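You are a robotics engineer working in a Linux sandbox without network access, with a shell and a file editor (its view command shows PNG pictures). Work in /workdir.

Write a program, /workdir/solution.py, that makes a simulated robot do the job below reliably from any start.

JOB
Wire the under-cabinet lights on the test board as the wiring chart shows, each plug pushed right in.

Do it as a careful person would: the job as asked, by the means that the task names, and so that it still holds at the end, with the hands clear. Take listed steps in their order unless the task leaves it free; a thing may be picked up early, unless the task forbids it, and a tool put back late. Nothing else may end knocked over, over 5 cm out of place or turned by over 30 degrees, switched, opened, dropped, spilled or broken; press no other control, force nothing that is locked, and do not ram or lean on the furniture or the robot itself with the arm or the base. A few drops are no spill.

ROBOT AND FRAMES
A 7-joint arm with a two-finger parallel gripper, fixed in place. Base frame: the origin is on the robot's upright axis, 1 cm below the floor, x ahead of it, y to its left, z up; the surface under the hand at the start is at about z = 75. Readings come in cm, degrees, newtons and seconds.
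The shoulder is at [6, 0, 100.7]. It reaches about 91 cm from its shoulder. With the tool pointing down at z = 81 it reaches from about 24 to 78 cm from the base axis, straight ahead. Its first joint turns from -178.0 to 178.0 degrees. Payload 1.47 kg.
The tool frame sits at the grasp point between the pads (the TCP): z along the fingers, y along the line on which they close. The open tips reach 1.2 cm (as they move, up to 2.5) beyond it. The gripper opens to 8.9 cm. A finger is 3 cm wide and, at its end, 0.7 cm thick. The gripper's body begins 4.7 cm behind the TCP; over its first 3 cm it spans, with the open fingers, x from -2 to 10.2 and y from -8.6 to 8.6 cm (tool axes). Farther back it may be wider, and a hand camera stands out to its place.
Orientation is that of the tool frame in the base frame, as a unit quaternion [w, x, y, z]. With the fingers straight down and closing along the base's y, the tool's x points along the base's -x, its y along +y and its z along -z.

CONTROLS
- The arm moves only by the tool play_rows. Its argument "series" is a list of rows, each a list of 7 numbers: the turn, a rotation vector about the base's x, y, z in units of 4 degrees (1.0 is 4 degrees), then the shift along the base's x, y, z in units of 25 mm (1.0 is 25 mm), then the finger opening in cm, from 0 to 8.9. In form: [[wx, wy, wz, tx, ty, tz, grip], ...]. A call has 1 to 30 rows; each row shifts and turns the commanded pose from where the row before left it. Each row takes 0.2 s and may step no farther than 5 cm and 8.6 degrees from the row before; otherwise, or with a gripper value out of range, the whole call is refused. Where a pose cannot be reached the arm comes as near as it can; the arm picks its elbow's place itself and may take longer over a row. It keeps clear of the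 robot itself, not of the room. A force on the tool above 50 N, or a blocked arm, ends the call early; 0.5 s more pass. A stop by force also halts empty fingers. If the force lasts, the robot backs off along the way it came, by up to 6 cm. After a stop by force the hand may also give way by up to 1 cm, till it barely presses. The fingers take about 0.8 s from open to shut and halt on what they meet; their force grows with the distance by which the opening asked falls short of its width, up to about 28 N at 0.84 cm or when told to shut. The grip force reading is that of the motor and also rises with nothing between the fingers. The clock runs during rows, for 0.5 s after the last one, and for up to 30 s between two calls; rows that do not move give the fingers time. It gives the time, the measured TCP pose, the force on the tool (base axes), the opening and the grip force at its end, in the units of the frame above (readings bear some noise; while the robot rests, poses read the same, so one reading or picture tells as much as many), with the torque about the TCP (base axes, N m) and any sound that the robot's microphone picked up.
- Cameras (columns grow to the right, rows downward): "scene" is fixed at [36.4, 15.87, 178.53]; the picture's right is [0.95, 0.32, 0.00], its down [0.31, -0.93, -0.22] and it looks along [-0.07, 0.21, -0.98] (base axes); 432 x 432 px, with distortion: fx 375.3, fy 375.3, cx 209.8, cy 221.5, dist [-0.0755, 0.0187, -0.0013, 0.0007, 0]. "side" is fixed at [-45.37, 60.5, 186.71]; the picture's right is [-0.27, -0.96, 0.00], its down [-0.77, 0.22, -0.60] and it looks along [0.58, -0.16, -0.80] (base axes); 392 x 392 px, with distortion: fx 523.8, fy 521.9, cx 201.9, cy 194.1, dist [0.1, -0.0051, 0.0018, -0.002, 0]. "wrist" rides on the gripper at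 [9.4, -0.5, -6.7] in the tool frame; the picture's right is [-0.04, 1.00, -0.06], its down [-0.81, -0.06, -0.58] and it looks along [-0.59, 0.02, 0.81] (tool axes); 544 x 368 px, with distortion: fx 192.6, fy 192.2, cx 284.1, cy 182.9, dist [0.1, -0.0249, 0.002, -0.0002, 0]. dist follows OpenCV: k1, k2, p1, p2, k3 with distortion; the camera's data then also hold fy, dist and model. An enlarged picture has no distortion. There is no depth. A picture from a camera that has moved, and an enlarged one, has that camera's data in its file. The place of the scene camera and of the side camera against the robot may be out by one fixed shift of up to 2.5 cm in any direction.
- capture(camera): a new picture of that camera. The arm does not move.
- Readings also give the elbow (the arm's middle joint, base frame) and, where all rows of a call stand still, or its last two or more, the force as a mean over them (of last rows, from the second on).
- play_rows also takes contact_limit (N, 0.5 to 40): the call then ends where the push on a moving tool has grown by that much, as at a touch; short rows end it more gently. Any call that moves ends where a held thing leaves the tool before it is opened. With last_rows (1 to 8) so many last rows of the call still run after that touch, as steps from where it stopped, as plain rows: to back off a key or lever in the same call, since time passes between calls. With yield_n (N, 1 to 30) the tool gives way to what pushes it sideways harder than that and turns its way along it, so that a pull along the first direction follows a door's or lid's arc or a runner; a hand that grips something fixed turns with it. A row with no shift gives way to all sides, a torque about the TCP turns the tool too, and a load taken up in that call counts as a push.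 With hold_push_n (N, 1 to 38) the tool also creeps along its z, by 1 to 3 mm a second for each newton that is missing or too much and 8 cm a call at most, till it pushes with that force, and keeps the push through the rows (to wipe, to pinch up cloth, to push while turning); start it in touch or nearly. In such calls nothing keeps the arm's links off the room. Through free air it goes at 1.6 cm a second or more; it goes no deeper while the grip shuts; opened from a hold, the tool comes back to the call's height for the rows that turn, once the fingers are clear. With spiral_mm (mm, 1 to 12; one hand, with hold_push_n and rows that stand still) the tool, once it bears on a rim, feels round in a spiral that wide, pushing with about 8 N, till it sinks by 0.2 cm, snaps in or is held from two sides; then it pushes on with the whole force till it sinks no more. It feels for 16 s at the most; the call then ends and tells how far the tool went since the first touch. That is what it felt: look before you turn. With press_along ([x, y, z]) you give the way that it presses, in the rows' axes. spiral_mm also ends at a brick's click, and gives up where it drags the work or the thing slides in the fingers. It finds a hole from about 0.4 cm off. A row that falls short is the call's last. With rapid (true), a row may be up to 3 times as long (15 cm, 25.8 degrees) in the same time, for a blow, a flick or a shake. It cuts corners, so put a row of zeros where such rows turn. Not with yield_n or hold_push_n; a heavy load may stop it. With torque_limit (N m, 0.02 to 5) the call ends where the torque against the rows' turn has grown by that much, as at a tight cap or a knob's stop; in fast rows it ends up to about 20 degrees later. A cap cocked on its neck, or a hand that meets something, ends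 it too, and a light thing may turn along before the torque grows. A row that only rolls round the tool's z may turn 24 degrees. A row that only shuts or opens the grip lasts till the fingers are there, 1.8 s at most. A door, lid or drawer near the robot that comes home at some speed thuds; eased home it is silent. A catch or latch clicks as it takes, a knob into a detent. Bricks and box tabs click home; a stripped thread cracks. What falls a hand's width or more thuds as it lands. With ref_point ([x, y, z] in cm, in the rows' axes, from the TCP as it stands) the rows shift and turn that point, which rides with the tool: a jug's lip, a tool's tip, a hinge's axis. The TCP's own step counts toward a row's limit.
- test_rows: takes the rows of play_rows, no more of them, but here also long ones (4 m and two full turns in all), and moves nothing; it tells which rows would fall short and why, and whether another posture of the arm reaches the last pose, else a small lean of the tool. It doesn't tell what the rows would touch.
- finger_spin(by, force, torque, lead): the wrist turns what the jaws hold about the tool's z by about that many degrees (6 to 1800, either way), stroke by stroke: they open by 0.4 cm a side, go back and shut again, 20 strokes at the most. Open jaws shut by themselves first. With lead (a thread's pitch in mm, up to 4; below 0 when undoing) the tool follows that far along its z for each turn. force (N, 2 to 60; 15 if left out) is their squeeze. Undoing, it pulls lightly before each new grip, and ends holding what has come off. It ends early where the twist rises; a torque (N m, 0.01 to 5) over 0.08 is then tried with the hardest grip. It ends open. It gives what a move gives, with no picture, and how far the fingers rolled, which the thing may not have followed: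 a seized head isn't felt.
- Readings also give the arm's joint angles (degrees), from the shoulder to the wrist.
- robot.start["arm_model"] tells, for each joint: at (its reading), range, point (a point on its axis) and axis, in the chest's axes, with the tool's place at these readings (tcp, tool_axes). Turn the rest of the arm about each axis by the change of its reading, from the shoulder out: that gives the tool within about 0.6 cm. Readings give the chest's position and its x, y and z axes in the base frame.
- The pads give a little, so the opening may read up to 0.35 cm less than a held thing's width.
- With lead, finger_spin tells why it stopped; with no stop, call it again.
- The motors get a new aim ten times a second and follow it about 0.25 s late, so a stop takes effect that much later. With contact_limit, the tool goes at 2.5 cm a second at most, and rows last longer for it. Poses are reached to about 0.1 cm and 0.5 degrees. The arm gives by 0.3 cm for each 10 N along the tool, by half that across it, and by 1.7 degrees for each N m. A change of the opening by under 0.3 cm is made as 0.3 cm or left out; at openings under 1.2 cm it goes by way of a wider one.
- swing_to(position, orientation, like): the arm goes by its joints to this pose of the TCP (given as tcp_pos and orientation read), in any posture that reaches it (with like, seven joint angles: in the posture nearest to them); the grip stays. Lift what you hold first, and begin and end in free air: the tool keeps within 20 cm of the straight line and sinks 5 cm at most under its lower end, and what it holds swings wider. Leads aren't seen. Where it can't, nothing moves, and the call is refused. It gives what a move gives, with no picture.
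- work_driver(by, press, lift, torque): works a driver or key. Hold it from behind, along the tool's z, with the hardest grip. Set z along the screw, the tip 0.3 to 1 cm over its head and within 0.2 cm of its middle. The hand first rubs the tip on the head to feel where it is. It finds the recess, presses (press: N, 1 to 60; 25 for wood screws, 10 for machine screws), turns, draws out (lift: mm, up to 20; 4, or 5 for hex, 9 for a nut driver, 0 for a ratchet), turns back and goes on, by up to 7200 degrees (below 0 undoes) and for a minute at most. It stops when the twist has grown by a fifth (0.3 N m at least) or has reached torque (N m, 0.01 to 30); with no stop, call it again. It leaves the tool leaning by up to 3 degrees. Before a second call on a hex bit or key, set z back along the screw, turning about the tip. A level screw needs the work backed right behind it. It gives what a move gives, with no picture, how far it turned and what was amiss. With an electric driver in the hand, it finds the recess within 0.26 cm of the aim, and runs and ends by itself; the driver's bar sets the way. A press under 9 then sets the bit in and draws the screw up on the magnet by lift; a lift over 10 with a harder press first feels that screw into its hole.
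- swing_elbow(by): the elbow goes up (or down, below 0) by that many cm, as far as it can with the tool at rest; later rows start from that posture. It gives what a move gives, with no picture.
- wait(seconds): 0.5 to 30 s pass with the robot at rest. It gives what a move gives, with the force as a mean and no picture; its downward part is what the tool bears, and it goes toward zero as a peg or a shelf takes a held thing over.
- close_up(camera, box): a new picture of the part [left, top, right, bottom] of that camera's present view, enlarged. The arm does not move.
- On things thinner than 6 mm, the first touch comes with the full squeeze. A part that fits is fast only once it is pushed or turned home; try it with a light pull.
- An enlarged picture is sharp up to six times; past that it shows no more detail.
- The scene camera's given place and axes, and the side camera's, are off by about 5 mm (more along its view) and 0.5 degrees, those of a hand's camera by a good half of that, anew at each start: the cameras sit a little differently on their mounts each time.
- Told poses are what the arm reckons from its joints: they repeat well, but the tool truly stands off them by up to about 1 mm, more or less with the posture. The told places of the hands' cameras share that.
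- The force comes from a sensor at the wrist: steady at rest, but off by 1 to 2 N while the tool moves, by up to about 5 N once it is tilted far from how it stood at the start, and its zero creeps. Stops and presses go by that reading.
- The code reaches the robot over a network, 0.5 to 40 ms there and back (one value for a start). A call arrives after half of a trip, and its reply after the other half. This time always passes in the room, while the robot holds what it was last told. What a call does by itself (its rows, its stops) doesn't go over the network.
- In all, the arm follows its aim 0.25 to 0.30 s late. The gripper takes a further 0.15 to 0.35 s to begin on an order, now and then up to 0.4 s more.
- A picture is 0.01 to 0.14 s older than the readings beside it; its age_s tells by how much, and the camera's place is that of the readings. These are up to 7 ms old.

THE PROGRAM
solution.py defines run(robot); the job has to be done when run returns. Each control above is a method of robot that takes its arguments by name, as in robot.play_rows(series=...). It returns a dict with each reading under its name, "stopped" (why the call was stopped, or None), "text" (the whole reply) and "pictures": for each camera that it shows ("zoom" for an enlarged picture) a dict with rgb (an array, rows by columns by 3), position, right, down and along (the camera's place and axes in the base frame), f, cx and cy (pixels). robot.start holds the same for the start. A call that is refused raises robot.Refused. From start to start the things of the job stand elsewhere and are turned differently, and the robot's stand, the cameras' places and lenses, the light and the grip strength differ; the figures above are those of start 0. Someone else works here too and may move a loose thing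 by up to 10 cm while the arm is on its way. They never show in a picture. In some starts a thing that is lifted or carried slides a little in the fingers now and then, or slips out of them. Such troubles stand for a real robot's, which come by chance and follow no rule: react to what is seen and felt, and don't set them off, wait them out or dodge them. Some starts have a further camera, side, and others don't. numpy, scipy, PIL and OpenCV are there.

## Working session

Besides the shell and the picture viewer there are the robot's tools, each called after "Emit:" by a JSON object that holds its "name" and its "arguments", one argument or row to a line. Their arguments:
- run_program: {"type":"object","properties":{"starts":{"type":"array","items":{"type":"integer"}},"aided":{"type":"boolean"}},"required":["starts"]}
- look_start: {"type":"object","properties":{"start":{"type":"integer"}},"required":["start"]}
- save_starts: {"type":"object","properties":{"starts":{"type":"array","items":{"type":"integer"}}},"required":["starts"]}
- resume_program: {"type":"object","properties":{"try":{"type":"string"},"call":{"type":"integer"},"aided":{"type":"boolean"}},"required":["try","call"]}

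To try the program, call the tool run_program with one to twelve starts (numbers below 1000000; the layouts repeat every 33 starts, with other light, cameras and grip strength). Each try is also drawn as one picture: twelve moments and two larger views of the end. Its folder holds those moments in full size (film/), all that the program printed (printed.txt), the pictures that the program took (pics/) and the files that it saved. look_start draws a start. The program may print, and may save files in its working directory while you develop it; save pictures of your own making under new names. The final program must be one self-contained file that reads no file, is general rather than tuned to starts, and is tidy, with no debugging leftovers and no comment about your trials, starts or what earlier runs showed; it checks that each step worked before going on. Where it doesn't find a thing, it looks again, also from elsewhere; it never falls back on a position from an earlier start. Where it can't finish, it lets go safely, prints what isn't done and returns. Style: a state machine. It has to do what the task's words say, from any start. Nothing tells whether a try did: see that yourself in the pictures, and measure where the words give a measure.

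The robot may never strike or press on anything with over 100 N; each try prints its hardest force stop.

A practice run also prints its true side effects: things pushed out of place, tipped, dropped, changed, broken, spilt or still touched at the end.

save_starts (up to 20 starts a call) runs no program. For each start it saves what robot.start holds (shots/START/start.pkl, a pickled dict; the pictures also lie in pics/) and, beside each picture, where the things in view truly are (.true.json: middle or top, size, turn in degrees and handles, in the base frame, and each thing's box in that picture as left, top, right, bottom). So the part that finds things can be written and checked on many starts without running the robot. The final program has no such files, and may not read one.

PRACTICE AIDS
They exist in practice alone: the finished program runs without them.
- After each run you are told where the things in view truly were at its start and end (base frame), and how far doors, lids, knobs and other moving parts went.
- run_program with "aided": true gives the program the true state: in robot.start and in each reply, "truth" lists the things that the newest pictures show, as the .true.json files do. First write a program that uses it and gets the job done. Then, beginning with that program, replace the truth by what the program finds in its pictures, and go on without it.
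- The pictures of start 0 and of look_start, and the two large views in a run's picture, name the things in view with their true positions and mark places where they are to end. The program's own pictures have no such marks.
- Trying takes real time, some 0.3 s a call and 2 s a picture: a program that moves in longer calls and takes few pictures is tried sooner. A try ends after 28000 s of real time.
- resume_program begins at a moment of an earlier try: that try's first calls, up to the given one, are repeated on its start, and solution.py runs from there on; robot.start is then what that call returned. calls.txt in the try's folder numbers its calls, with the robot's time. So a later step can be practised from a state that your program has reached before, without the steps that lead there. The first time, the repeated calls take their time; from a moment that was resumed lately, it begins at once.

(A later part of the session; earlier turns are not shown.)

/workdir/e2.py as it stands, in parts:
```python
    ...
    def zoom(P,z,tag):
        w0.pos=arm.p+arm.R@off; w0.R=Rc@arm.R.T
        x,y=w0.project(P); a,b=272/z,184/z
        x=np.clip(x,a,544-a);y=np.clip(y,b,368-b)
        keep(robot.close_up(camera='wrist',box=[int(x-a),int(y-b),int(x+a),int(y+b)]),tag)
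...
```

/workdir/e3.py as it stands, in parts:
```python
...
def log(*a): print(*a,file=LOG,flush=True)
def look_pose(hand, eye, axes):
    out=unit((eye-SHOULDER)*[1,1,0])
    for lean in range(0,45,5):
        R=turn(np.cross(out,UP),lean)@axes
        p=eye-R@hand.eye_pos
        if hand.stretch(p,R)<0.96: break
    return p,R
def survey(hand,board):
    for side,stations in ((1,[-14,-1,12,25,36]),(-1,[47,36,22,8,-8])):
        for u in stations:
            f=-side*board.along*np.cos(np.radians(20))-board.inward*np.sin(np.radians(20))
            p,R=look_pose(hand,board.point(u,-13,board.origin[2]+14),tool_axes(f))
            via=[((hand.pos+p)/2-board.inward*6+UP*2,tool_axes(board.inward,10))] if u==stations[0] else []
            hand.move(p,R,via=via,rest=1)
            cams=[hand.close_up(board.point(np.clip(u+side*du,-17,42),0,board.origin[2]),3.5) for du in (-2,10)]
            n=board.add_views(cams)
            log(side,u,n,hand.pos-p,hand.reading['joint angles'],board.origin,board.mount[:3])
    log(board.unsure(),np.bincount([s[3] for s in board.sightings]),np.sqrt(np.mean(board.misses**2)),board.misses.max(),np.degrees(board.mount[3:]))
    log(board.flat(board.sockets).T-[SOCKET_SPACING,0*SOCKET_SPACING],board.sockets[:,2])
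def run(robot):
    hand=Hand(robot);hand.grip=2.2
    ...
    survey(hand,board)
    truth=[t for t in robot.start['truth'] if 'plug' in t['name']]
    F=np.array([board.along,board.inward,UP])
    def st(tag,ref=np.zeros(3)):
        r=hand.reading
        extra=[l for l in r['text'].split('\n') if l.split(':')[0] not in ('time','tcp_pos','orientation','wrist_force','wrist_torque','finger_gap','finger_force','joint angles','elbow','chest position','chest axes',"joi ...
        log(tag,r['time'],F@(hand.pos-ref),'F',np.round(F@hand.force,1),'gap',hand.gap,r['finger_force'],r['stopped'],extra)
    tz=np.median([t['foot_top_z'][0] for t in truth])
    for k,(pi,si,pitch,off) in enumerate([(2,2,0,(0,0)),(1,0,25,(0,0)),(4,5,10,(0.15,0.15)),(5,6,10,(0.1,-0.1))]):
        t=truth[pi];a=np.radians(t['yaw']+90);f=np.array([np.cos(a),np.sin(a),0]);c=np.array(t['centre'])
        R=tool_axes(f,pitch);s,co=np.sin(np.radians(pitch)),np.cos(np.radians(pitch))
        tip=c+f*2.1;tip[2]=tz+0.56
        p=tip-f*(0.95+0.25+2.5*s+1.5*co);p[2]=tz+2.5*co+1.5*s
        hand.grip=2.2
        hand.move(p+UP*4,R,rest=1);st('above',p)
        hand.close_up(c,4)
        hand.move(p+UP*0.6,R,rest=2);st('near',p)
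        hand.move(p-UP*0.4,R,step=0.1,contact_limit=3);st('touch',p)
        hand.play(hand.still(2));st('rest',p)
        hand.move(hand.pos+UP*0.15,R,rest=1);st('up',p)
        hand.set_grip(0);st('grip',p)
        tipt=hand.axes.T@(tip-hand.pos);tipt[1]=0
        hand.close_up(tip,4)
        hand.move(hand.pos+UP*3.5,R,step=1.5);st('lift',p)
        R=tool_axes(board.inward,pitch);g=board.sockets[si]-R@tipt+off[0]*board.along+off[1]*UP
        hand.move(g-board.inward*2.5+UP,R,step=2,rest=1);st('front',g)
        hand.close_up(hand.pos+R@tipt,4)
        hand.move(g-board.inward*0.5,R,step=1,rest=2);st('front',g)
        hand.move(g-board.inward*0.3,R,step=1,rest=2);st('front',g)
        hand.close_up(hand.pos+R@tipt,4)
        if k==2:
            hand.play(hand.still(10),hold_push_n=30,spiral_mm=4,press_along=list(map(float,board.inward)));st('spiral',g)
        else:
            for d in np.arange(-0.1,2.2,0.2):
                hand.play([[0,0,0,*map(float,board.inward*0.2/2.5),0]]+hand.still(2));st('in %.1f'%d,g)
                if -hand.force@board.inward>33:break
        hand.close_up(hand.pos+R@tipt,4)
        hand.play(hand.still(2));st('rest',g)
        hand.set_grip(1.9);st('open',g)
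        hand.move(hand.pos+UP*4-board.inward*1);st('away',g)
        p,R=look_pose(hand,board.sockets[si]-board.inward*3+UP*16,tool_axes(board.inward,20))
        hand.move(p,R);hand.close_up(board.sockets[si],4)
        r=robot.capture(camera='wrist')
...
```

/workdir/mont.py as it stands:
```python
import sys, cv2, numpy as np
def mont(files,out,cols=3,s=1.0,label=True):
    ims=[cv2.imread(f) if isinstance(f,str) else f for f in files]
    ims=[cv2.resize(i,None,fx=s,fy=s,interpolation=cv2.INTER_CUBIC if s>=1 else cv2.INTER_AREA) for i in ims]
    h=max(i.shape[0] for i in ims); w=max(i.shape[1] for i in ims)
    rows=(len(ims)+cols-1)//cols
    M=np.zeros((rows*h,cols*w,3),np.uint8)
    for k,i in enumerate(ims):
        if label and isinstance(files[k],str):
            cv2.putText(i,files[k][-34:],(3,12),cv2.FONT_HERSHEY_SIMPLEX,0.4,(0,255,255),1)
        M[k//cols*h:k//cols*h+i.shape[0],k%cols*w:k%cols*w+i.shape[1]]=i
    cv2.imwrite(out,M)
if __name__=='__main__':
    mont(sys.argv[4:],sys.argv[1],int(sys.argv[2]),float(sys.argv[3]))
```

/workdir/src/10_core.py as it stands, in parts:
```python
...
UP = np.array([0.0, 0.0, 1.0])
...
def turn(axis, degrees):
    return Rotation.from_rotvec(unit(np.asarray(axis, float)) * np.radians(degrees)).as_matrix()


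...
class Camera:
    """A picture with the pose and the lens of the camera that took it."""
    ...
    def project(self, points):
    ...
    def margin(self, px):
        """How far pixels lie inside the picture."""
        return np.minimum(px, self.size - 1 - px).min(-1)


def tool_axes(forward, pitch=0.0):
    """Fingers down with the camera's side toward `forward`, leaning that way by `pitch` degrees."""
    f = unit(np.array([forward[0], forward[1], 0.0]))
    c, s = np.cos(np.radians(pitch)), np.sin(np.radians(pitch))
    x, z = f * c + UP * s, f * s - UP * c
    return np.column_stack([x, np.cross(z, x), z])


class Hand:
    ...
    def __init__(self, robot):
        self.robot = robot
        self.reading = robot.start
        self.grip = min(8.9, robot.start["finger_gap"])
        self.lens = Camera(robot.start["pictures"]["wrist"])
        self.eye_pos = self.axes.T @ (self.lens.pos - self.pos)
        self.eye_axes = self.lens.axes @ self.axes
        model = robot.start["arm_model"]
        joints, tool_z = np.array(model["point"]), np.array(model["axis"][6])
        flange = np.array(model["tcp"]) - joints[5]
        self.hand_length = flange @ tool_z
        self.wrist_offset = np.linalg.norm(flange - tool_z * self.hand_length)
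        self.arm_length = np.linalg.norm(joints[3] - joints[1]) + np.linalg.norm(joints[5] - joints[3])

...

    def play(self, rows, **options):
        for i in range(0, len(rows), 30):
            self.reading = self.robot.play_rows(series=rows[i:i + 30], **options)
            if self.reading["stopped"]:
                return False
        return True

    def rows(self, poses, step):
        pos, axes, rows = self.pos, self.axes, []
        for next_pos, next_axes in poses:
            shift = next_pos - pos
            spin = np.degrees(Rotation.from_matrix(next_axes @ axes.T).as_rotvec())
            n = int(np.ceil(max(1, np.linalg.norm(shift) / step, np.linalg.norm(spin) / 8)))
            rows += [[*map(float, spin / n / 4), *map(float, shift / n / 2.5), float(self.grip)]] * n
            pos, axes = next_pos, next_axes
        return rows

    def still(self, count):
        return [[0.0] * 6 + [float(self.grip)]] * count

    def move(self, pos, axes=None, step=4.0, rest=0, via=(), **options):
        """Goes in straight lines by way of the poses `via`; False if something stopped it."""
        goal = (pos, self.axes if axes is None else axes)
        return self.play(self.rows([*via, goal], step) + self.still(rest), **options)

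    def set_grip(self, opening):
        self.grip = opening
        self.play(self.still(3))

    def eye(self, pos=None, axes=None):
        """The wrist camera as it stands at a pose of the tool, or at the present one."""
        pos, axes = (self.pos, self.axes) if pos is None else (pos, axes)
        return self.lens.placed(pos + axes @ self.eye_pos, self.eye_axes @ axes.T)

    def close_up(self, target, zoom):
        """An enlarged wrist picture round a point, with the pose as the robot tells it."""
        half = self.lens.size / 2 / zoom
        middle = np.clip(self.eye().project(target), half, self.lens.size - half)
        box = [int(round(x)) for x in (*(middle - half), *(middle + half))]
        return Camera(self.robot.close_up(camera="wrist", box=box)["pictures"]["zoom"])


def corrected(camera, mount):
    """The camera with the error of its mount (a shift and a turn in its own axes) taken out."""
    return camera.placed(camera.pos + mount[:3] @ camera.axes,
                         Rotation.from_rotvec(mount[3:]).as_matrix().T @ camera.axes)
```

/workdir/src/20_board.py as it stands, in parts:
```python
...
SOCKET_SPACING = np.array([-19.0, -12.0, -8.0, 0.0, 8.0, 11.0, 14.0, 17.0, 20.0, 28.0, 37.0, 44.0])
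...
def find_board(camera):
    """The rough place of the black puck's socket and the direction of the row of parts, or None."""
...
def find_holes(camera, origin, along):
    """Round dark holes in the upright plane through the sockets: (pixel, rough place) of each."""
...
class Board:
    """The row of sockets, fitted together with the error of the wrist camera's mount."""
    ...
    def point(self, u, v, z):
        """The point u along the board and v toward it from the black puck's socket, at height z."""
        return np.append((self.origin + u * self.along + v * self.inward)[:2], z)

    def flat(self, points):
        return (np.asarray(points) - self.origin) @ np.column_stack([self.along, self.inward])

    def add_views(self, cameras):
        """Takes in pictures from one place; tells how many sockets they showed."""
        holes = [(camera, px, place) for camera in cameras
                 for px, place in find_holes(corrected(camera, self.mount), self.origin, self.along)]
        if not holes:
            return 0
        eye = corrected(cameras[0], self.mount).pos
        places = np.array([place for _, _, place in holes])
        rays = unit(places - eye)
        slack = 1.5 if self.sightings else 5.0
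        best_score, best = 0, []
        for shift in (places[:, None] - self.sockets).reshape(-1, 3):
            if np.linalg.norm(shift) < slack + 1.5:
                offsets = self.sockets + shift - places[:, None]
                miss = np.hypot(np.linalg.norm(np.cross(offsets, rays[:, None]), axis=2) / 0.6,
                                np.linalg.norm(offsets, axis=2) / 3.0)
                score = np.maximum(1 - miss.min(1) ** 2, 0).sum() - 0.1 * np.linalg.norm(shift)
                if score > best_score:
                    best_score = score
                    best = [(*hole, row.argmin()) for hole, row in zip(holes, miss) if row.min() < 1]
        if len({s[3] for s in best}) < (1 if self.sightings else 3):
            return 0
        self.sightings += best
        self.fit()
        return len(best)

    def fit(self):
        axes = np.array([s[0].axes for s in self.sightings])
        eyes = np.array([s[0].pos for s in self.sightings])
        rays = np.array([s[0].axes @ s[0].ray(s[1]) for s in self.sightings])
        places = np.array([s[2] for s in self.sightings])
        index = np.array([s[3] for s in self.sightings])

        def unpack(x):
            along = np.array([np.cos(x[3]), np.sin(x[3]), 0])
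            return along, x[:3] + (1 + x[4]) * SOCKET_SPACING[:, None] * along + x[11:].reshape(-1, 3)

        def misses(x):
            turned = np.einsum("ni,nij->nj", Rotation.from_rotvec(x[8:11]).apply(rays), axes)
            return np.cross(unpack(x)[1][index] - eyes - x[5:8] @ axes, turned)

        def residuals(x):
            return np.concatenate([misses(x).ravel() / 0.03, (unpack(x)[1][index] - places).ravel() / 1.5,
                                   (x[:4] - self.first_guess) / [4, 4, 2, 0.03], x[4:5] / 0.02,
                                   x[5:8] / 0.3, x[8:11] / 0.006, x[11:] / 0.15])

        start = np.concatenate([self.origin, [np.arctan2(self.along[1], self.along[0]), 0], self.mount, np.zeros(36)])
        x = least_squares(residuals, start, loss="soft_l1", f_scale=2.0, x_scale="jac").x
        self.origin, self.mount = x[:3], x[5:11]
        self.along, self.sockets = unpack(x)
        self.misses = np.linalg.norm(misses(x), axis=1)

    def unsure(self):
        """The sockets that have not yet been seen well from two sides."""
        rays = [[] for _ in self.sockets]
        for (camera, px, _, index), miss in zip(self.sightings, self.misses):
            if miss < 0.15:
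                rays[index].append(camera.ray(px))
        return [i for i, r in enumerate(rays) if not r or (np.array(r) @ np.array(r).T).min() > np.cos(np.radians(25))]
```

View /workdir/v/a.png

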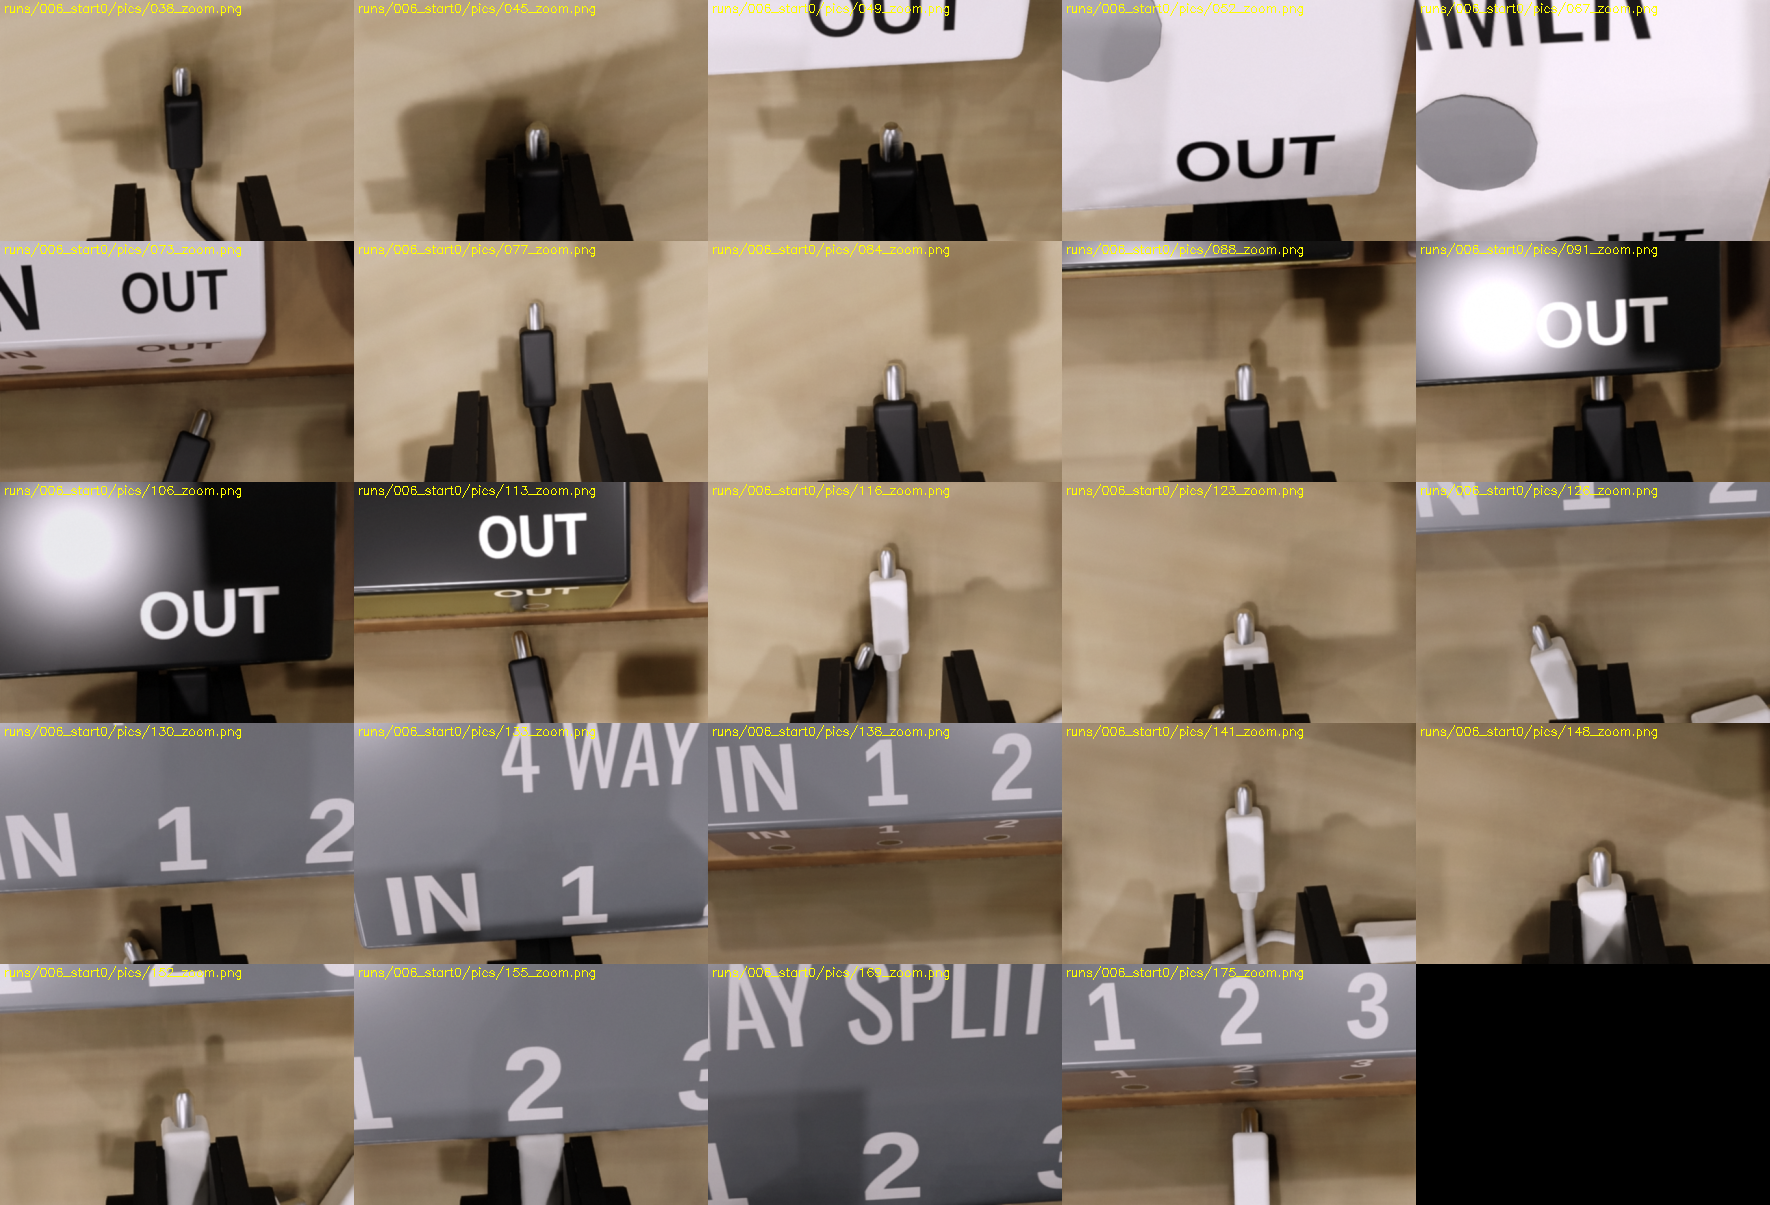

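View /workdir/v/b.png

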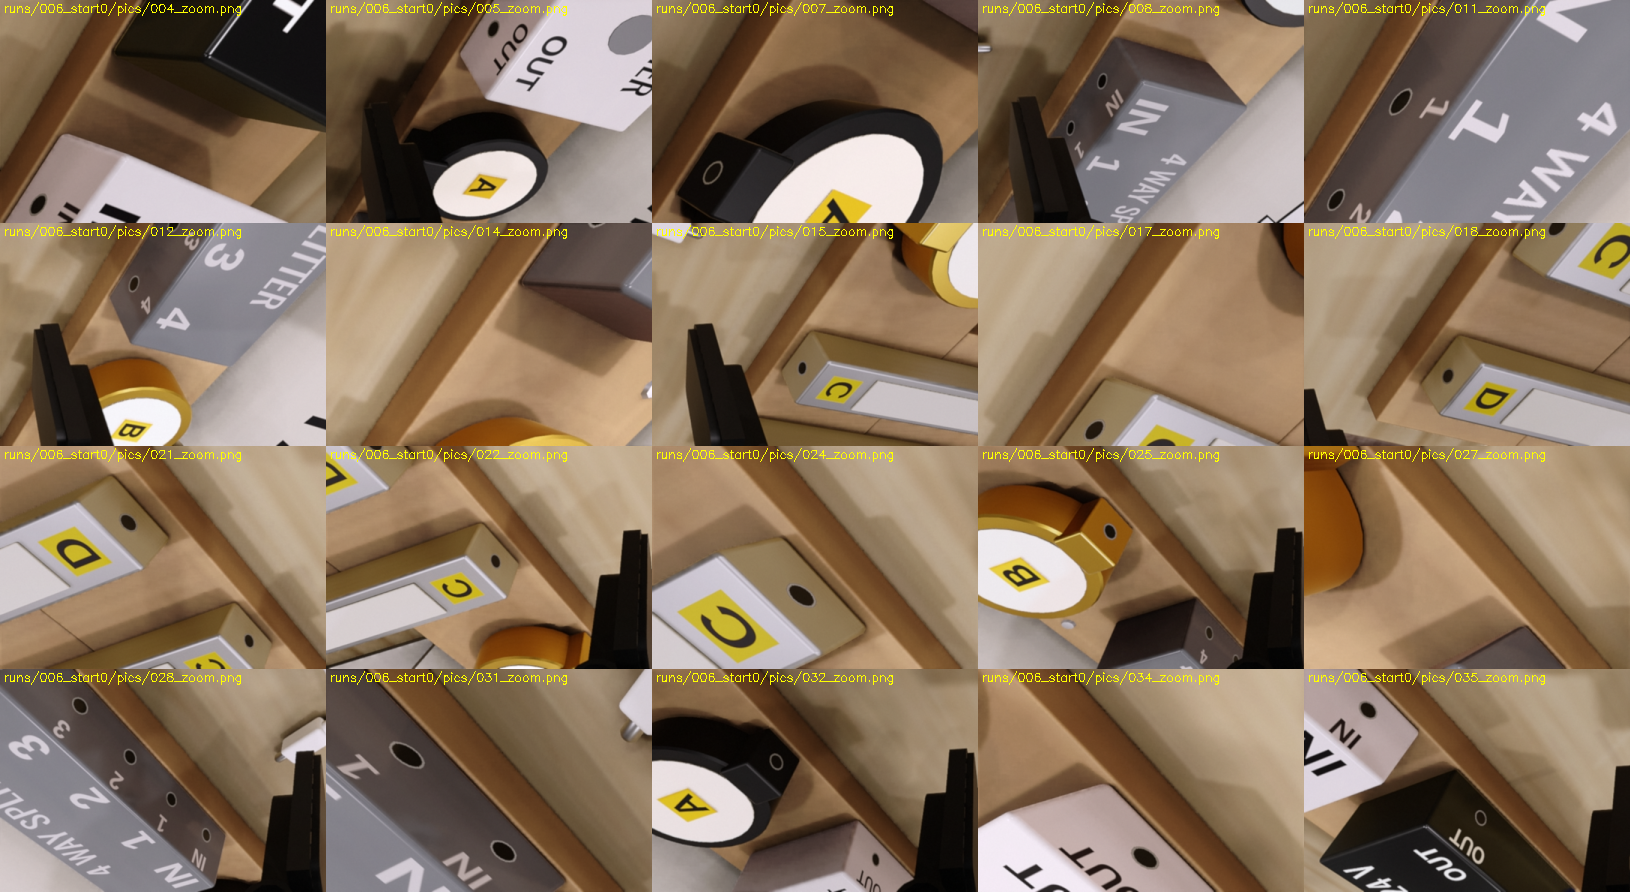

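```bash
cd /workdir && python3 - <<'E'
import re
s=open('src/10_core.py').read()
a=s.index('    def play(self'); b=s.index('    def eye(self')
s=s[:a]+'''    def play(self, rows, **options):
        """Runs rows and keeps track of the commanded pose; False if something stopped them."""
        for i in range(0, len(rows), 30):
            self.reading = self.robot.play_rows(series=rows[i:i + 30], **options)
            if self.reading["stopped"] or "hold_push_n" in options:
                self.aim_pos, self.aim_axes = self.pos, self.axes
                return not self.reading["stopped"]
            for row in np.array(rows[i:i + 30]):
                self.aim_pos = self.aim_pos + row[3:6] * 2.5
                self.aim_axes = Rotation.from_rotvec(np.radians(row[:3] * 4)).as_matrix() @ self.aim_axes
        return True

    def rows(self, poses, step):
        pos, axes, rows = self.aim_pos, self.aim_axes, []
        for next_pos, next_axes in poses:
            shift = next_pos - pos
            spin = np.degrees(Rotation.from_matrix(next_axes @ axes.T).as_rotvec())
            n = int(np.ceil(max(1, np.linalg.norm(shift) / step, np.linalg.norm(spin) / 8)))
            rows += [[*map(float, spin / n / 4), *map(float, shift / n / 2.5), float(self.grip)]] * n
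            pos, axes = next_pos, next_axes
        return rows

    def still(self, count):
        return [[0.0] * 6 + [float(self.grip)]] * count

    def move(self, pos, axes=None, step=4.0, rest=0, via=(), **options):
        """Goes in straight lines by way of the poses `via`; False if something stopped it."""
        goal = (pos, self.aim_axes if axes is None else axes)
        return self.play(self.rows([*via, goal], step) + self.still(rest), **options)

    def set_grip(self, opening):
        self.grip = opening
        self.play(self.still(2))

'''+s[b:]
s=s.replace('''        self.lens = Camera''','''        self.aim_pos, self.aim_axes = self.pos, self.axes
        self.lens = Camera''')
a=s.index('    def close_up(self'); b=s.index('def corrected')
s=s[:a]+'''    def close_up(self, targets, room):
        """An enlarged wrist picture of some points and `room` cm round them, with its pose as the robot tells it."""
        points = np.reshape(targets, (-1, 1, 3)) + np.vstack([np.eye(3), -np.eye(3)]) @ self.eye().axes * room
        px = np.clip(self.eye().project(points.reshape(-1, 3)), 0, self.lens.size)
        half = self.lens.size / 2 * np.clip((np.ptp(px, axis=0) / self.lens.size).max(), 1 / 6, 0.8)
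        middle = np.clip((px.min(0) + px.max(0)) / 2, half, self.lens.size - half)
        box = [int(round(x)) for x in (*(middle - half), *(middle + half))]
        return Camera(self.robot.close_up(camera="wrist", box=box)["pictures"]["zoom"])


'''+s[b:]
open('src/10_core.py','w').write(s)
s=open('src/20_board.py').read()
s=s.replace('''        places = np.array([s[2] for s in self.sightings])
        index''','''        ranges = np.array([s[2] for s in self.sightings])
        index''')
s=s.replace('''best = [(*hole, row.argmin()) for hole, row in zip(holes, miss) if row.min() < 1]''','''best = [(camera, px, np.linalg.norm(place - eye), row.argmin())
                            for (camera, px, place), row in zip(holes, miss) if row.min() < 1]''')
a=s.index('        def unpack'); b=s.index('    def unsure')
s=s[:a]+'''        def unpack(x):
            along = np.array([np.cos(x[3]), np.sin(x[3]), 0])
            return along, x[:3] + (1 + x[4]) * SOCKET_SPACING[:, None] * along + x[12:].reshape(-1, 3)

        def misses(x):
            lines = unpack(x)[1][index] - eyes - x[6:9] @ axes
            turned = np.einsum("ni,nij->nj", Rotation.from_rotvec(x[9:12]).apply(rays), axes)
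            return np.cross(lines, turned), np.linalg.norm(lines, axis=1) / ranges - 1 - x[5]

        def residuals(x):
            sideways, in_depth = misses(x)
            return np.concatenate([sideways.ravel() / 0.03, in_depth / 0.1, (x[:4] - self.first_guess) / [4, 4, 2, 0.03],
                                   x[4:6] / [0.02, 0.05], x[6:9] / 0.3, x[9:12] / 0.006, x[12:] / 0.05])

        start = np.concatenate([self.origin, [np.arctan2(self.along[1], self.along[0]), 0, 0], self.mount, np.zeros(36)])
        x = least_squares(residuals, start, x_scale="jac").x
        x = least_squares(residuals, x, loss="soft_l1", f_scale=2.0, x_scale="jac").x
        self.origin, self.mount = x[:3], x[6:12]
        self.along, self.sockets = unpack(x)
        self.misses = np.linalg.norm(misses(x)[0], axis=1)

'''+s[b:]
open('src/20_board.py','w').write(s)
s=open('e3.py').read()
a=s.index('def survey'); b=s.index('    log(board.unsure()')
s=s[:a]+'''def survey(hand,board):
    for yaw,pitch,groups in ((0,33,[[4,8],[0,2]]),(-100,0,[[0,2],[3,5],[6,9],[10,11]]),(0,33,[[9,11]]),(100,0,[[9,11],[4,8],[1,3]])):
        for a,b in groups:
            f=turn(UP,-yaw)@board.inward
            u=(SOCKET_SPACING[a]+SOCKET_SPACING[b])/2
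            eye=board.point(u+yaw*0.04,-11 if yaw else -10,board.origin[2]+15)
            p,R=look_pose(hand,eye,tool_axes(f,pitch))
            while hand.eye(p,R).margin(hand.eye(p,R).project(board.sockets[[a,b]]+board.inward*(1 if board.sightings else 3))).min()<0:
                eye=eye+board.inward*0.5;p,R=look_pose(hand,eye,tool_axes(f,pitch))
            hand.move(p,R,rest=1)
            n=board.add_views([hand.close_up(board.sockets[[a,b]],1.5 if board.sightings else 5)])
            log(yaw,u,n,hand.pos-p,hand.reading['joint angles'],board.origin,board.mount[:3])
'''+s[b:]
s=s.replace("r['stopped'],extra)","[e[:70] for e in extra if 'mean force' not in e])")
s=s.replace("[(2,2,0,(0,0)),(1,0,25,(0,0)),(4,5,10,(0.15,0.15)),(5,6,10,(0.1,-0.1))]","[(4,5,0,(0,0)),(1,0,25,(0,0)),(2,2,10,(0.2,0.2)),(5,6,10,(0.1,-0.1))]")
s=s.replace("np.arange(-0.1,2.2,0.2)","np.arange(0.0,2.2,0.3)").replace("inward*0.2/2.5","inward*0.3/2.5").replace(">33:",">27:")
for t in ['above','near','rest','up','lift','away']: s=re.sub(r";st\('%s',[pg]\)"%t,'',s)
s=s.replace(";st('front',g)","",2)
open('e3.py','w').write(s)
E
cat src/10_core.py src/20_board.py e3.py > solution.py
```

```text
(no output)
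```

Emit:
{"name": "run_program", "arguments": {
  "starts": [0],
  "aided": true
}}

```text
start 0: the program crashed; ended at 30 s after 20 calls; force stops 0; side effects: none; picture: runs/007_start0/film.png
truly, at the start (base frame, cm): black lead middle [0.3, 55.9, 75.2]; black lead plug middle [7.2, 66.1, 75.5], turned -57.0 degrees; black lead plug middle [10.6, 57.4, 75.5], turned -59.0 degrees; black lead middle [19.5, 37.6, 75.2]; black lead plug middle [20.2, 47.6, 75.5], turned -56.0 degrees; black lead plug middle [27.6, 46.0, 75.5], turned -6.0 degrees; white lead middle [34.4, 38.0, 75.3]; white lead plug middle [35.3, 49.5, 75.5], turned -23.0 degrees; white lead plug middle [41.9, 46.6, 75.6], turned -22.0 degrees; white lead middle [37.6, 37.7, 75.4]; white lead plug middle [45.2, 40.9, 75.7], turned -117.0 degrees; white lead plug middle [48.5, 39.3, 75.5], turned -65.0 degrees; white lead middle [36.5, 29.2, 75.5]; white lead plug middle [46.1, 32.7, 75.6], turned -100.0 degrees; white lead plug middle [47.5, 28.6, 75.5], turned -70.0 degrees; white lead middle [50.0, 20.2, 75.2]
truly, at the end (base frame, cm): black lead middle [0.3, 55.9, 75.2]; black lead plug middle [7.2, 66.1, 75.5], turned -57.0 degrees; black lead plug middle [10.6, 57.4, 75.5], turned -59.0 degrees; black lead middle [19.5, 37.6, 75.2]; black lead plug middle [20.2, 47.6, 75.5], turned -56.0 degrees; black lead plug middle [27.6, 46.0, 75.5], turned -6.0 degrees; white lead middle [34.4, 38.0, 75.3]; white lead plug middle [35.3, 49.5, 75.5], turned -23.0 degrees; white lead plug middle [41.9, 46.6, 75.6], turned -22.0 degrees; white lead middle [37.6, 37.7, 75.4]; white lead plug middle [45.2, 40.9, 75.7], turned -117.0 degrees; white lead plug middle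 [48.5, 39.3, 75.5], turned -65.0 degrees; white lead middle [36.5, 29.2, 75.5]; white lead plug middle [46.1, 32.7, 75.6], turned -100.0 degrees; white lead plug middle [47.5, 28.6, 75.5], turned -70.0 degrees; white lead middle [50.0, 20.2, 75.2]
Traceback (most recent call last):
  File "solution.py", line 400, in run
    survey(hand,board)
    ~~~~~~^^^^^^^^^^^^
  File "solution.py", line 395, in survey
    log(board.unsure(),np.bincount([s[3] for s in board.sightings]),np.sqrt(np.mean(board.misses**2)),board.misses.max(),np.degrees(board.mount[3:]))
        ~~~~~~~~~~~~^^
  File "solution.py", line 367, in unsure
    for (camera, px, _, index), miss in zip(self.sightings, self.misses):
                                                            ^^^^^^^^^^^
AttributeError: 'Board' object has no attribute 'misses'
```

```bash
cd /workdir; R=$(ls -d runs/* | tail -1); cat $R/log.txt | cut -c1-330; python3 mont.py v/a.png 5 0.5 $(ls $R/pics/*zoom.png | tail -n +11)
```

```text
0 14.0 0 [0.025 0.159 0.026] [43.4, 21.1, 12.4, 129.6, 57.4, -6.5, -57.0] [40.511 60.041 77.6  ] [0. 0. 0.]
0 -13.5 0 [0.024 0.134 0.046] [118.9, 34.6, -39.8, 121.9, 29.4, 3.3, 9.0] [40.511 60.041 77.6  ] [0. 0. 0.]
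-100 -13.5 0 [-0.002  0.124  0.031] [72.7, 35.6, -4.9, 85.1, 3.2, 59.5, -84.8] [40.511 60.041 77.6  ] [0. 0. 0.]
-100 5.5 0 [0.021 0.077 0.061] [58.0, 30.3, -8.5, 93.9, 5.2, 56.3, -104.0] [40.511 60.041 77.6  ] [0. 0. 0.]
-100 21.0 0 [0.066 0.106 0.051] [45.5, 34.9, -11.6, 86.8, 7.9, 59.1, -119.9] [40.511 60.041 77.6  ] [0. 0. 0.]
-100 40.5 0 [0.064 0.096 0.056] [27.7, 50.1, -12.3, 61.6, 11.3, 64.6, -136.1] [40.511 60.041 77.6  ] [0. 0. 0.]
0 36.0 0 [0.01  0.066 0.026] [33.9, 27.9, -7.3, 113.8, 66.0, 17.5, -84.0] [40.511 60.041 77.6  ] [0. 0. 0.]
100 36.0 0 [ 0.009 -0.004 -0.019] [65.0, 48.2, -47.8, 79.5, 36.4, 68.4, 61.6] [40.511 60.041 77.6  ] [0. 0. 0.]
100 14.0 0 [0.032 0.086 0.041] [92.7, 40.6, -50.9, 93.7, 34.5, 62.8, 80.2] [40.511 60.041 77.6  ] [0. 0. 0.]
100 -6.0 0 [ 0.095  0.075 -0.019] [104.0, 46.4, -46.6, 81.8, 34.7, 67.0, 100.7] [40.511 60.041 77.6  ] [0. 0. 0.]Traceback (most recent call last):
  File "/workdir/mont.py", line 14, in <module>
    mont(sys.argv[4:],sys.argv[1],int(sys.argv[2]),float(sys.argv[3]))
    ~~~~^^^^^^^^^^^^^^^^^^^^^^^^^^^^^^^^^^^^^^^^^^^^^^^^^^^^^^^^^^^^^^
  File "/workdir/mont.py", line 5, in mont
    h=max(i.shape[0] for i in ims); w=max(i.shape[1] for i in ims)
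ValueError: max() iterable argument is empty
```

```bash
cd /workdir && cat > dev.py <<'E'
import glob,json,pickle,sys,time,os
for f in sorted(glob.glob('/workdir/src/*.py')): exec(compile(open(f).read(),f,'exec'))
from mont import mont
np.set_printoptions(precision=3,suppress=True,linewidth=200)
def loadcam(f):
    d=json.load(open(f[:-4]+'.json'));d['rgb']=cv2.imread(f)[...,::-1].copy();return Camera(d)
E
python3 - <<'E'
from dev import *
R=sorted(glob.glob('runs/*'))[-1]
b=Board(*find_board(loadcam(R+'/pics/000_scene.png')))
fs=sorted(glob.glob(R+'/pics/*zoom.png'))
for f in fs:
    c=loadcam(f);print(c.focal[0],[np.r_[b.flat(p),p[2]].round(1) for px,p in find_holes(c,b.origin,b.along)])
mont(fs,'v/a.png',5,0.6)
E
```

```text
354.6 []
372.2 []
324.1 [array([-20.8,   2.1,  71.5])]
324.1 []
311.5 []
369.1 []
297.6 []
290.6 []
302.9 []
301.8 []
```

View /workdir/v/a.png

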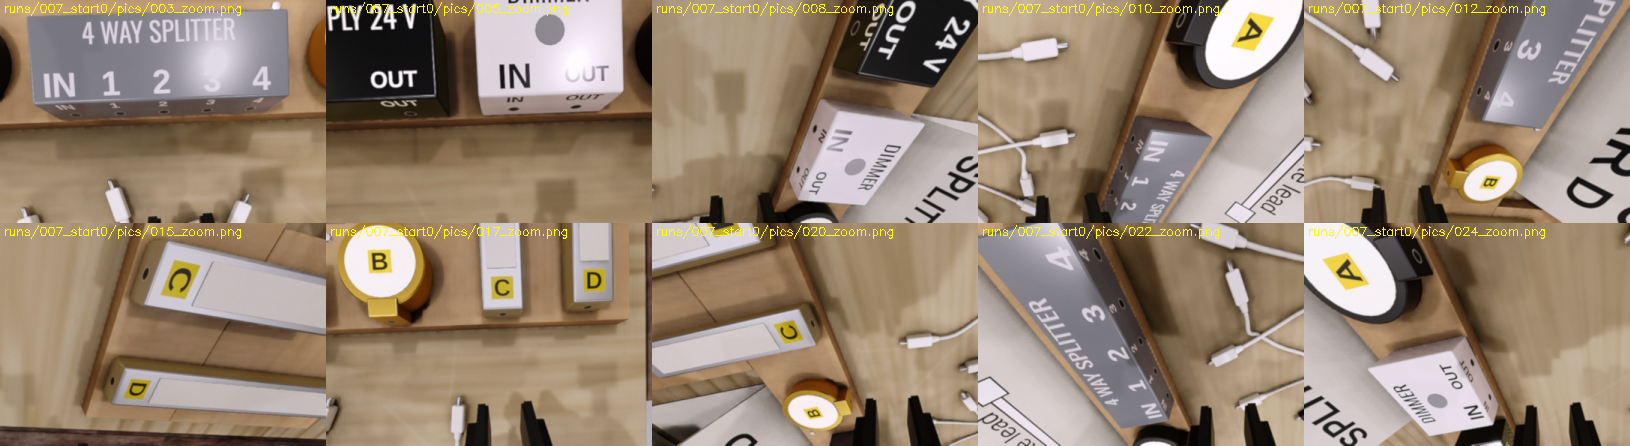

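```bash
cd /workdir && python3 - <<'E'
s=open('e3.py').read()
a=s.index('def survey'); b=s.index('    log(board.unsure()')
s=s[:a]+'''def survey(hand,board):
    for side,lean,groups in ((1,28,[[4,5],[6,7],[8]]),(1,0,[[4,5],[6,7],[8]]),(1,20,[[0],[1,2]]),(1,15,[[3],[4]]),(1,20,[[9],[10]]),(1,20,[[11]]),
            (-1,20,[[10],[11]]),(-1,15,[[8],[9]]),(-1,0,[[4,5],[6,7],[8]]),(-1,28,[[4,5],[6,7],[8]]),(-1,15,[[2],[3]]),(-1,20,[[0],[1]])):
            u=SOCKET_SPACING[sum(groups,[])].mean()
            R=turn(board.along,lean)@tool_axes(turn(UP,side*95)@board.inward)
            p,R=look_pose(hand,board.point(u-side*6.5,-11.5,board.origin[2]+13.5),R)
            via=[] if hand.axes[:,0]@R[:,0]>0 else [(board.point(u,-14,p[2]+4),tool_axes(board.inward,15))]
            hand.move(p,R,rest=1,via=via)
            n=board.add_views([hand.close_up(board.sockets[g],1.0 if board.sightings else 2.3) for g in groups])
            log(side,u,n,np.round(hand.pos-p,1),np.round(hand.reading['joint angles']),board.origin,board.mount[:3])
'''+s[b:]
s=s.replace('''    survey(hand,board)
''','''    hand.move(*look_pose(hand,board.point(12,-8,board.origin[2]+40),tool_axes(board.inward,20)),rest=1)
    o=board.origin
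    board=Board(*find_board(hand.close_up(board.sockets[[0,11]]+board.inward*4,10)))
    log(o,board.origin)
    survey(hand,board)
''')
open('e3.py','w').write(s)
E
cat src/10_core.py src/20_board.py e3.py > solution.py
```

```text
(no output)
```

Emit:
{"name": "run_program", "arguments": {
  "starts": [0],
  "aided": true
}}

```text
start 0: the program ran to its end; ended at 165 s after 148 calls; force stops 0; side effects: none; picture: runs/008_start0/film.png
truly, at the start (base frame, cm): black lead middle [0.3, 55.9, 75.2]; black lead plug middle [7.2, 66.1, 75.5], turned -57.0 degrees; black lead plug middle [10.6, 57.4, 75.5], turned -59.0 degrees; black lead middle [19.5, 37.6, 75.2]; black lead plug middle [20.2, 47.6, 75.5], turned -56.0 degrees; black lead plug middle [27.6, 46.0, 75.5], turned -6.0 degrees; white lead middle [34.4, 38.0, 75.3]; white lead plug middle [35.3, 49.5, 75.5], turned -23.0 degrees; white lead plug middle [41.9, 46.6, 75.6], turned -22.0 degrees; white lead middle [37.6, 37.7, 75.4]; white lead plug middle [45.2, 40.9, 75.7], turned -117.0 degrees; white lead plug middle [48.5, 39.3, 75.5], turned -65.0 degrees; white lead middle [36.5, 29.2, 75.5]; white lead plug middle [46.1, 32.7, 75.6], turned -100.0 degrees; white lead plug middle [47.5, 28.6, 75.5], turned -70.0 degrees; white lead middle [50.0, 20.2, 75.2]
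truly, at the end (base frame, cm): black lead middle [14.1, 58.4, 75.8]; black lead plug middle [7.4, 67.7, 75.5], turned 1.0 degrees; black lead plug middle [22.9, 68.6, 77.9], turned -39.0 degrees; black lead middle [23.5, 49.1, 75.9]; black lead plug middle [31.0, 61.5, 78.0], turned -38.0 degrees; black lead plug middle [32.8, 47.2, 75.5], turned -45.0 degrees; white lead middle [41.9, 42.8, 77.7]; white lead plug middle [45.9, 49.9, 77.9], turned -41.0 degrees; white lead plug middle [46.9, 46.1, 78.2], turned -13.0 degrees; white lead middle [40.1, 41.6, 75.4]; white lead plug middle [47.1, 41.6, 75.7], turned -144.0 degrees; white lead plug middle [51.6, 39.4, 75.6], turned -85.0 degrees; white lead middle [36.4, 30.6, 75.2]; white lead plug middle [46.4, 33.2, 75.5], turned -102.0 degrees; white lead plug middle [47.4, 28.6, 75.5], turned -78.0 degrees; white lead middle [50.0, 20.2, 75.2]
```

```bash
cd /workdir; R=$(ls -d runs/* | tail -1); cat $R/log.txt | cut -c1-330; python3 mont.py v/a.png 5 0.5 $(ls $R/pics/*zoom.png | tail -n 24)
```

```text
[40.511 60.041 77.6  ] [38.506 57.054 77.6  ]
1 14.0 6 [0.1 0.2 0. ] [ 15.  19.  28. 126. -18.   9. -91.] [38.338 57.667 77.886] [-0.005 -0.001  0.005]
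1 14.0 6 [0.  0.1 0.1] [ 20.  26.  29. 106. -16.  52. -91.] [38.342 57.545 77.781] [-0.152 -0.053  0.069]
1 -13.0 3 [-0.   0.2  0.1] [ 48.  26.  26. 111. -35.  31. -48.] [38.521 57.636 77.802] [-0.075 -0.022  0.04 ]
1 4.0 3 [0.1 0.1 0.1] [ 28.  21.  28. 118. -21.  30. -76.] [38.422 57.611 77.886] [-0.086 -0.031  0.043]
1 32.5 2 [0.1 0.1 0. ] [  -2.   29.   31.  109.  -11.   28. -114.] [38.471 57.509 77.896] [-0.111  0.045  0.096]
1 44.0 1 [0.1 0.2 0. ] [  -8.   40.   30.   92.  -11.   37. -125.] [38.484 57.43  77.901] [-0.148  0.087  0.139]
-1 40.5 2 [0.1 0.2 0.1] [ 24.  27.  -0. 106.  19.  31.  53.] [38.333 57.593 77.927] [-0.126 -0.075  0.016]
-1 24.0 3 [0.  0.3 0.2] [ 43.  18.  -3. 118.   8.  29.  78.] [38.252 57.609 77.912] [-0.159 -0.114 -0.006]
-1 14.0 5 [0.1 0.2 0.1] [ 53.  22.  -2. 109.   1.  50.  94.] [38.228 57.626 77.933] [-0.053 -0.093 -0.071]
-1 14.0 5 [0.  0.3 0.1] [ 52.  16.  -1. 129.   2.   8.  93.] [38.209 57.67  77.88 ] [-0.043 -0.073 -0.065]
-1 -4.0 2 [0.1 0.3 0.1] [ 74.  22.  -5. 113.  -6.  31. 119.] [38.254 57.672 77.878] [-0.029 -0.072 -0.061]
-1 -15.5 2 [0.  0.3 0.1] [ 89.  29.  -9. 103. -11.  31. 134.] [38.27  57.676 77.881] [-0.01  -0.073 -0.059]
[3, 9] [2 2 2 2 5 5 4 7 5 2 2 2] 0.02689480469292726 0.04780432014564409 [ 0.149 -0.299 -0.254]
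[[ 0.241 -0.043  0.035 -0.016 -0.038 -0.064 -0.078 -0.093 -0.117 -0.079 -0.111 -0.114]
 [ 0.121  0.11   0.097  0.049 -0.095 -0.108 -0.115 -0.115 -0.118 -0.033  0.124  0.373]] [77.85  77.879 77.862 77.898 77.889 77.889 77.882 77.88  77.873 77.836 77.894 77.953]
touch 48.8 [-0.086  0.242 -0.03 ] F [-0.  -0.4  0.3] gap 2.2 0.1 ['stopped in row 10: the force on the tool changed by as much as was ask']
grip 52.3 [-0.079  0.234  0.15 ] F [-0.   0.2  0.1] gap 1.12 27.8 []
front 57.9 [ 0.041 -0.315  0.001] F [-0.  -0.1 -0.3] gap 1.12 28.4 []
in 0.0 59.1 [-0.014 -0.038  0.011] F [ 0.1 -0.1 -0.3] gap 1.12 28.2 []
in 0.3 60.2 [0.024 0.235 0.081] F [ 0.6 -1.6  1.6] gap 1.12 27.9 []
in 0.6 61.3 [0.035 0.397 0.101] F [ 0.  -5.3  3.7] gap 1.12 27.7 []
in 0.9 62.5 [0.031 0.561 0.101] F [-0.2 -9.7  5.6] gap 1.12 27.7 []
in 1.2 63.6 [0.047 0.702 0.131] F [  0.5 -14.7   7.2] gap 1.12 27.4 []
in 1.5 64.7 [0.041 1.03  0.091] F [  0.2 -14.5   7. ] gap 1.12 27.7 ['heard: snap']
in 1.8 65.9 [0.034 1.038 0.091] F [  0.9 -21.2   9.7] gap 1.12 28.0 []
in 2.1 67.0 [0.034 1.038 0.101] F [  0.5 -30.   13.3] gap 1.12 27.9 []
open 70.1 [0.019 1.025 0.101] F [ 0.  -0.6  0.3] gap 1.93 0.0 []
[(array([-0.041, -1.13 ,  0.111]), -39.0, 89)]
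touch 78.9 [-0.006 -0.042 -0.07 ] F [0.4 0.  0.6] gap 2.2 0.0 ['stopped in row 10: the force on the tool changed by as much as was ask']
grip 82.1 [-0.004 -0.028  0.04 ] F [-0.1  0.1 -0.1] gap 1.12 28.5 []
front 88.1 [ 0.033 -0.336  0.053] F [-0.1 -0.2  0. ] gap 1.12 28.0 []
in 0.0 89.2 [-0.014  0.011 -0.007] F [-0.5 -0.4 -0.2] gap 1.12 27.5 []
in 0.3 90.4 [-0.016  0.189  0.003] F [ 0.1 -2.6  0.9] gap 1.12 28.3 []
in 0.6 91.5 [0.007 0.335 0.013] F [ 0.2 -5.7  1.9] gap 1.12 28.0 []
in 0.9 92.6 [-0.032  0.56   0.043] F [ 2.3 -9.6  2.7] gap 1.12 29.0 []
in 1.2 93.8 [-0.038  0.824  0.043] F [ 1.8 -9.4  2.8] gap 1.12 27.5 ['heard: snap']
in 1.5 94.9 [-0.038  0.888  0.053] F [  2.8 -13.5   4.9] gap 1.12 27.6 []
in 1.8 96.0 [-0.035  0.916  0.083] F [  4.7 -19.9   7.1] gap 1.12 28.1 []
in 2.1 97.2 [-0.048  0.996  0.043] F [  7.2 -25.8   9.5] gap 1.12 27.5 []
open 100.3 [-0.048  0.996  0.053] F [ 0.1  0.2 -0.1] gap 1.93 0.1 []
[(array([-0.066, -1.203,  0.05 ]), -39.0, 92)]
touch 107.4 [ 0.037 -0.001 -0.042] F [-0.1 -0.1  0.1] gap 2.2 0.2 ['stopped in row 8: the force on the tool changed by as much as was aske']
grip 110.6 [0.039 0.013 0.058] F [ 0.3  0.1 -0.2] gap 1.12 28.1 []
front 116.7 [-0.032 -0.312  0.05 ] F [ 0.3 -0.1  0.1] gap 1.12 27.9 []
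spiral 134.3 [-0.073  0.475 -0.03 ] F [ -2.7 -10.9   4.3] gap 1.12 28.2 ['the tool went since the first touch: [0.24, 0.07, 0.02]']
open 137.0 [-0.073  0.475 -0.03 ] F [-0.1 -0.1  0.1] gap 1.93 0.2 []
[(array([-0.1  , -1.657,  0.138]), -38.0, 89)]
touch 144.2 [ 0.573  0.482 -0.022] F [0.1 0.2 0.3] gap 2.2 0.1 ['stopped in row 8: the force on the tool changed by as much as was aske']
grip 147.4 [0.605 0.507 0.068] F [0.9 0.7 0. ] gap 1.12 27.9 []
front 152.7 [-0.448 -0.606  0.076] F [-3.8 -9.2  1.7] gap 1.12 27.5 []
in 0.0 153.9 [-0.404 -0.404 -0.004] F [-4.1 -9.6  2.2] gap 1.12 27.9 []
in 0.3 155.0 [-0.373 -0.123  0.076] F [ -3.5 -10.9   3.1] gap 1.12 27.6 []
in 0.6 156.2 [-0.258  0.213 -0.024] F [-3.3 -9.5  1.6] gap 1.12 27.8 []
in 0.9 157.3 [-0.27   0.229 -0.014] F [ -2.6 -15.9   4.2] gap 1.12 28.4 []
in 1.2 158.4 [-0.253  0.255 -0.074] F [ -3.  -22.6   6.5] gap 1.12 27.8 []
in 1.5 159.6 [-0.272  0.279 -0.114] F [ -2.8 -29.9   8.6] gap 1.12 27.9 []
open 162.9 [-0.295  0.26  -0.044] F [1.9 0.  1.2] gap 1.87 0.0 []
[(array([-3.105, -1.185,  0.018]), -41.0, 93), (array([ 0.05 , -3.526,  0.318]), -13.0, 115)]
```

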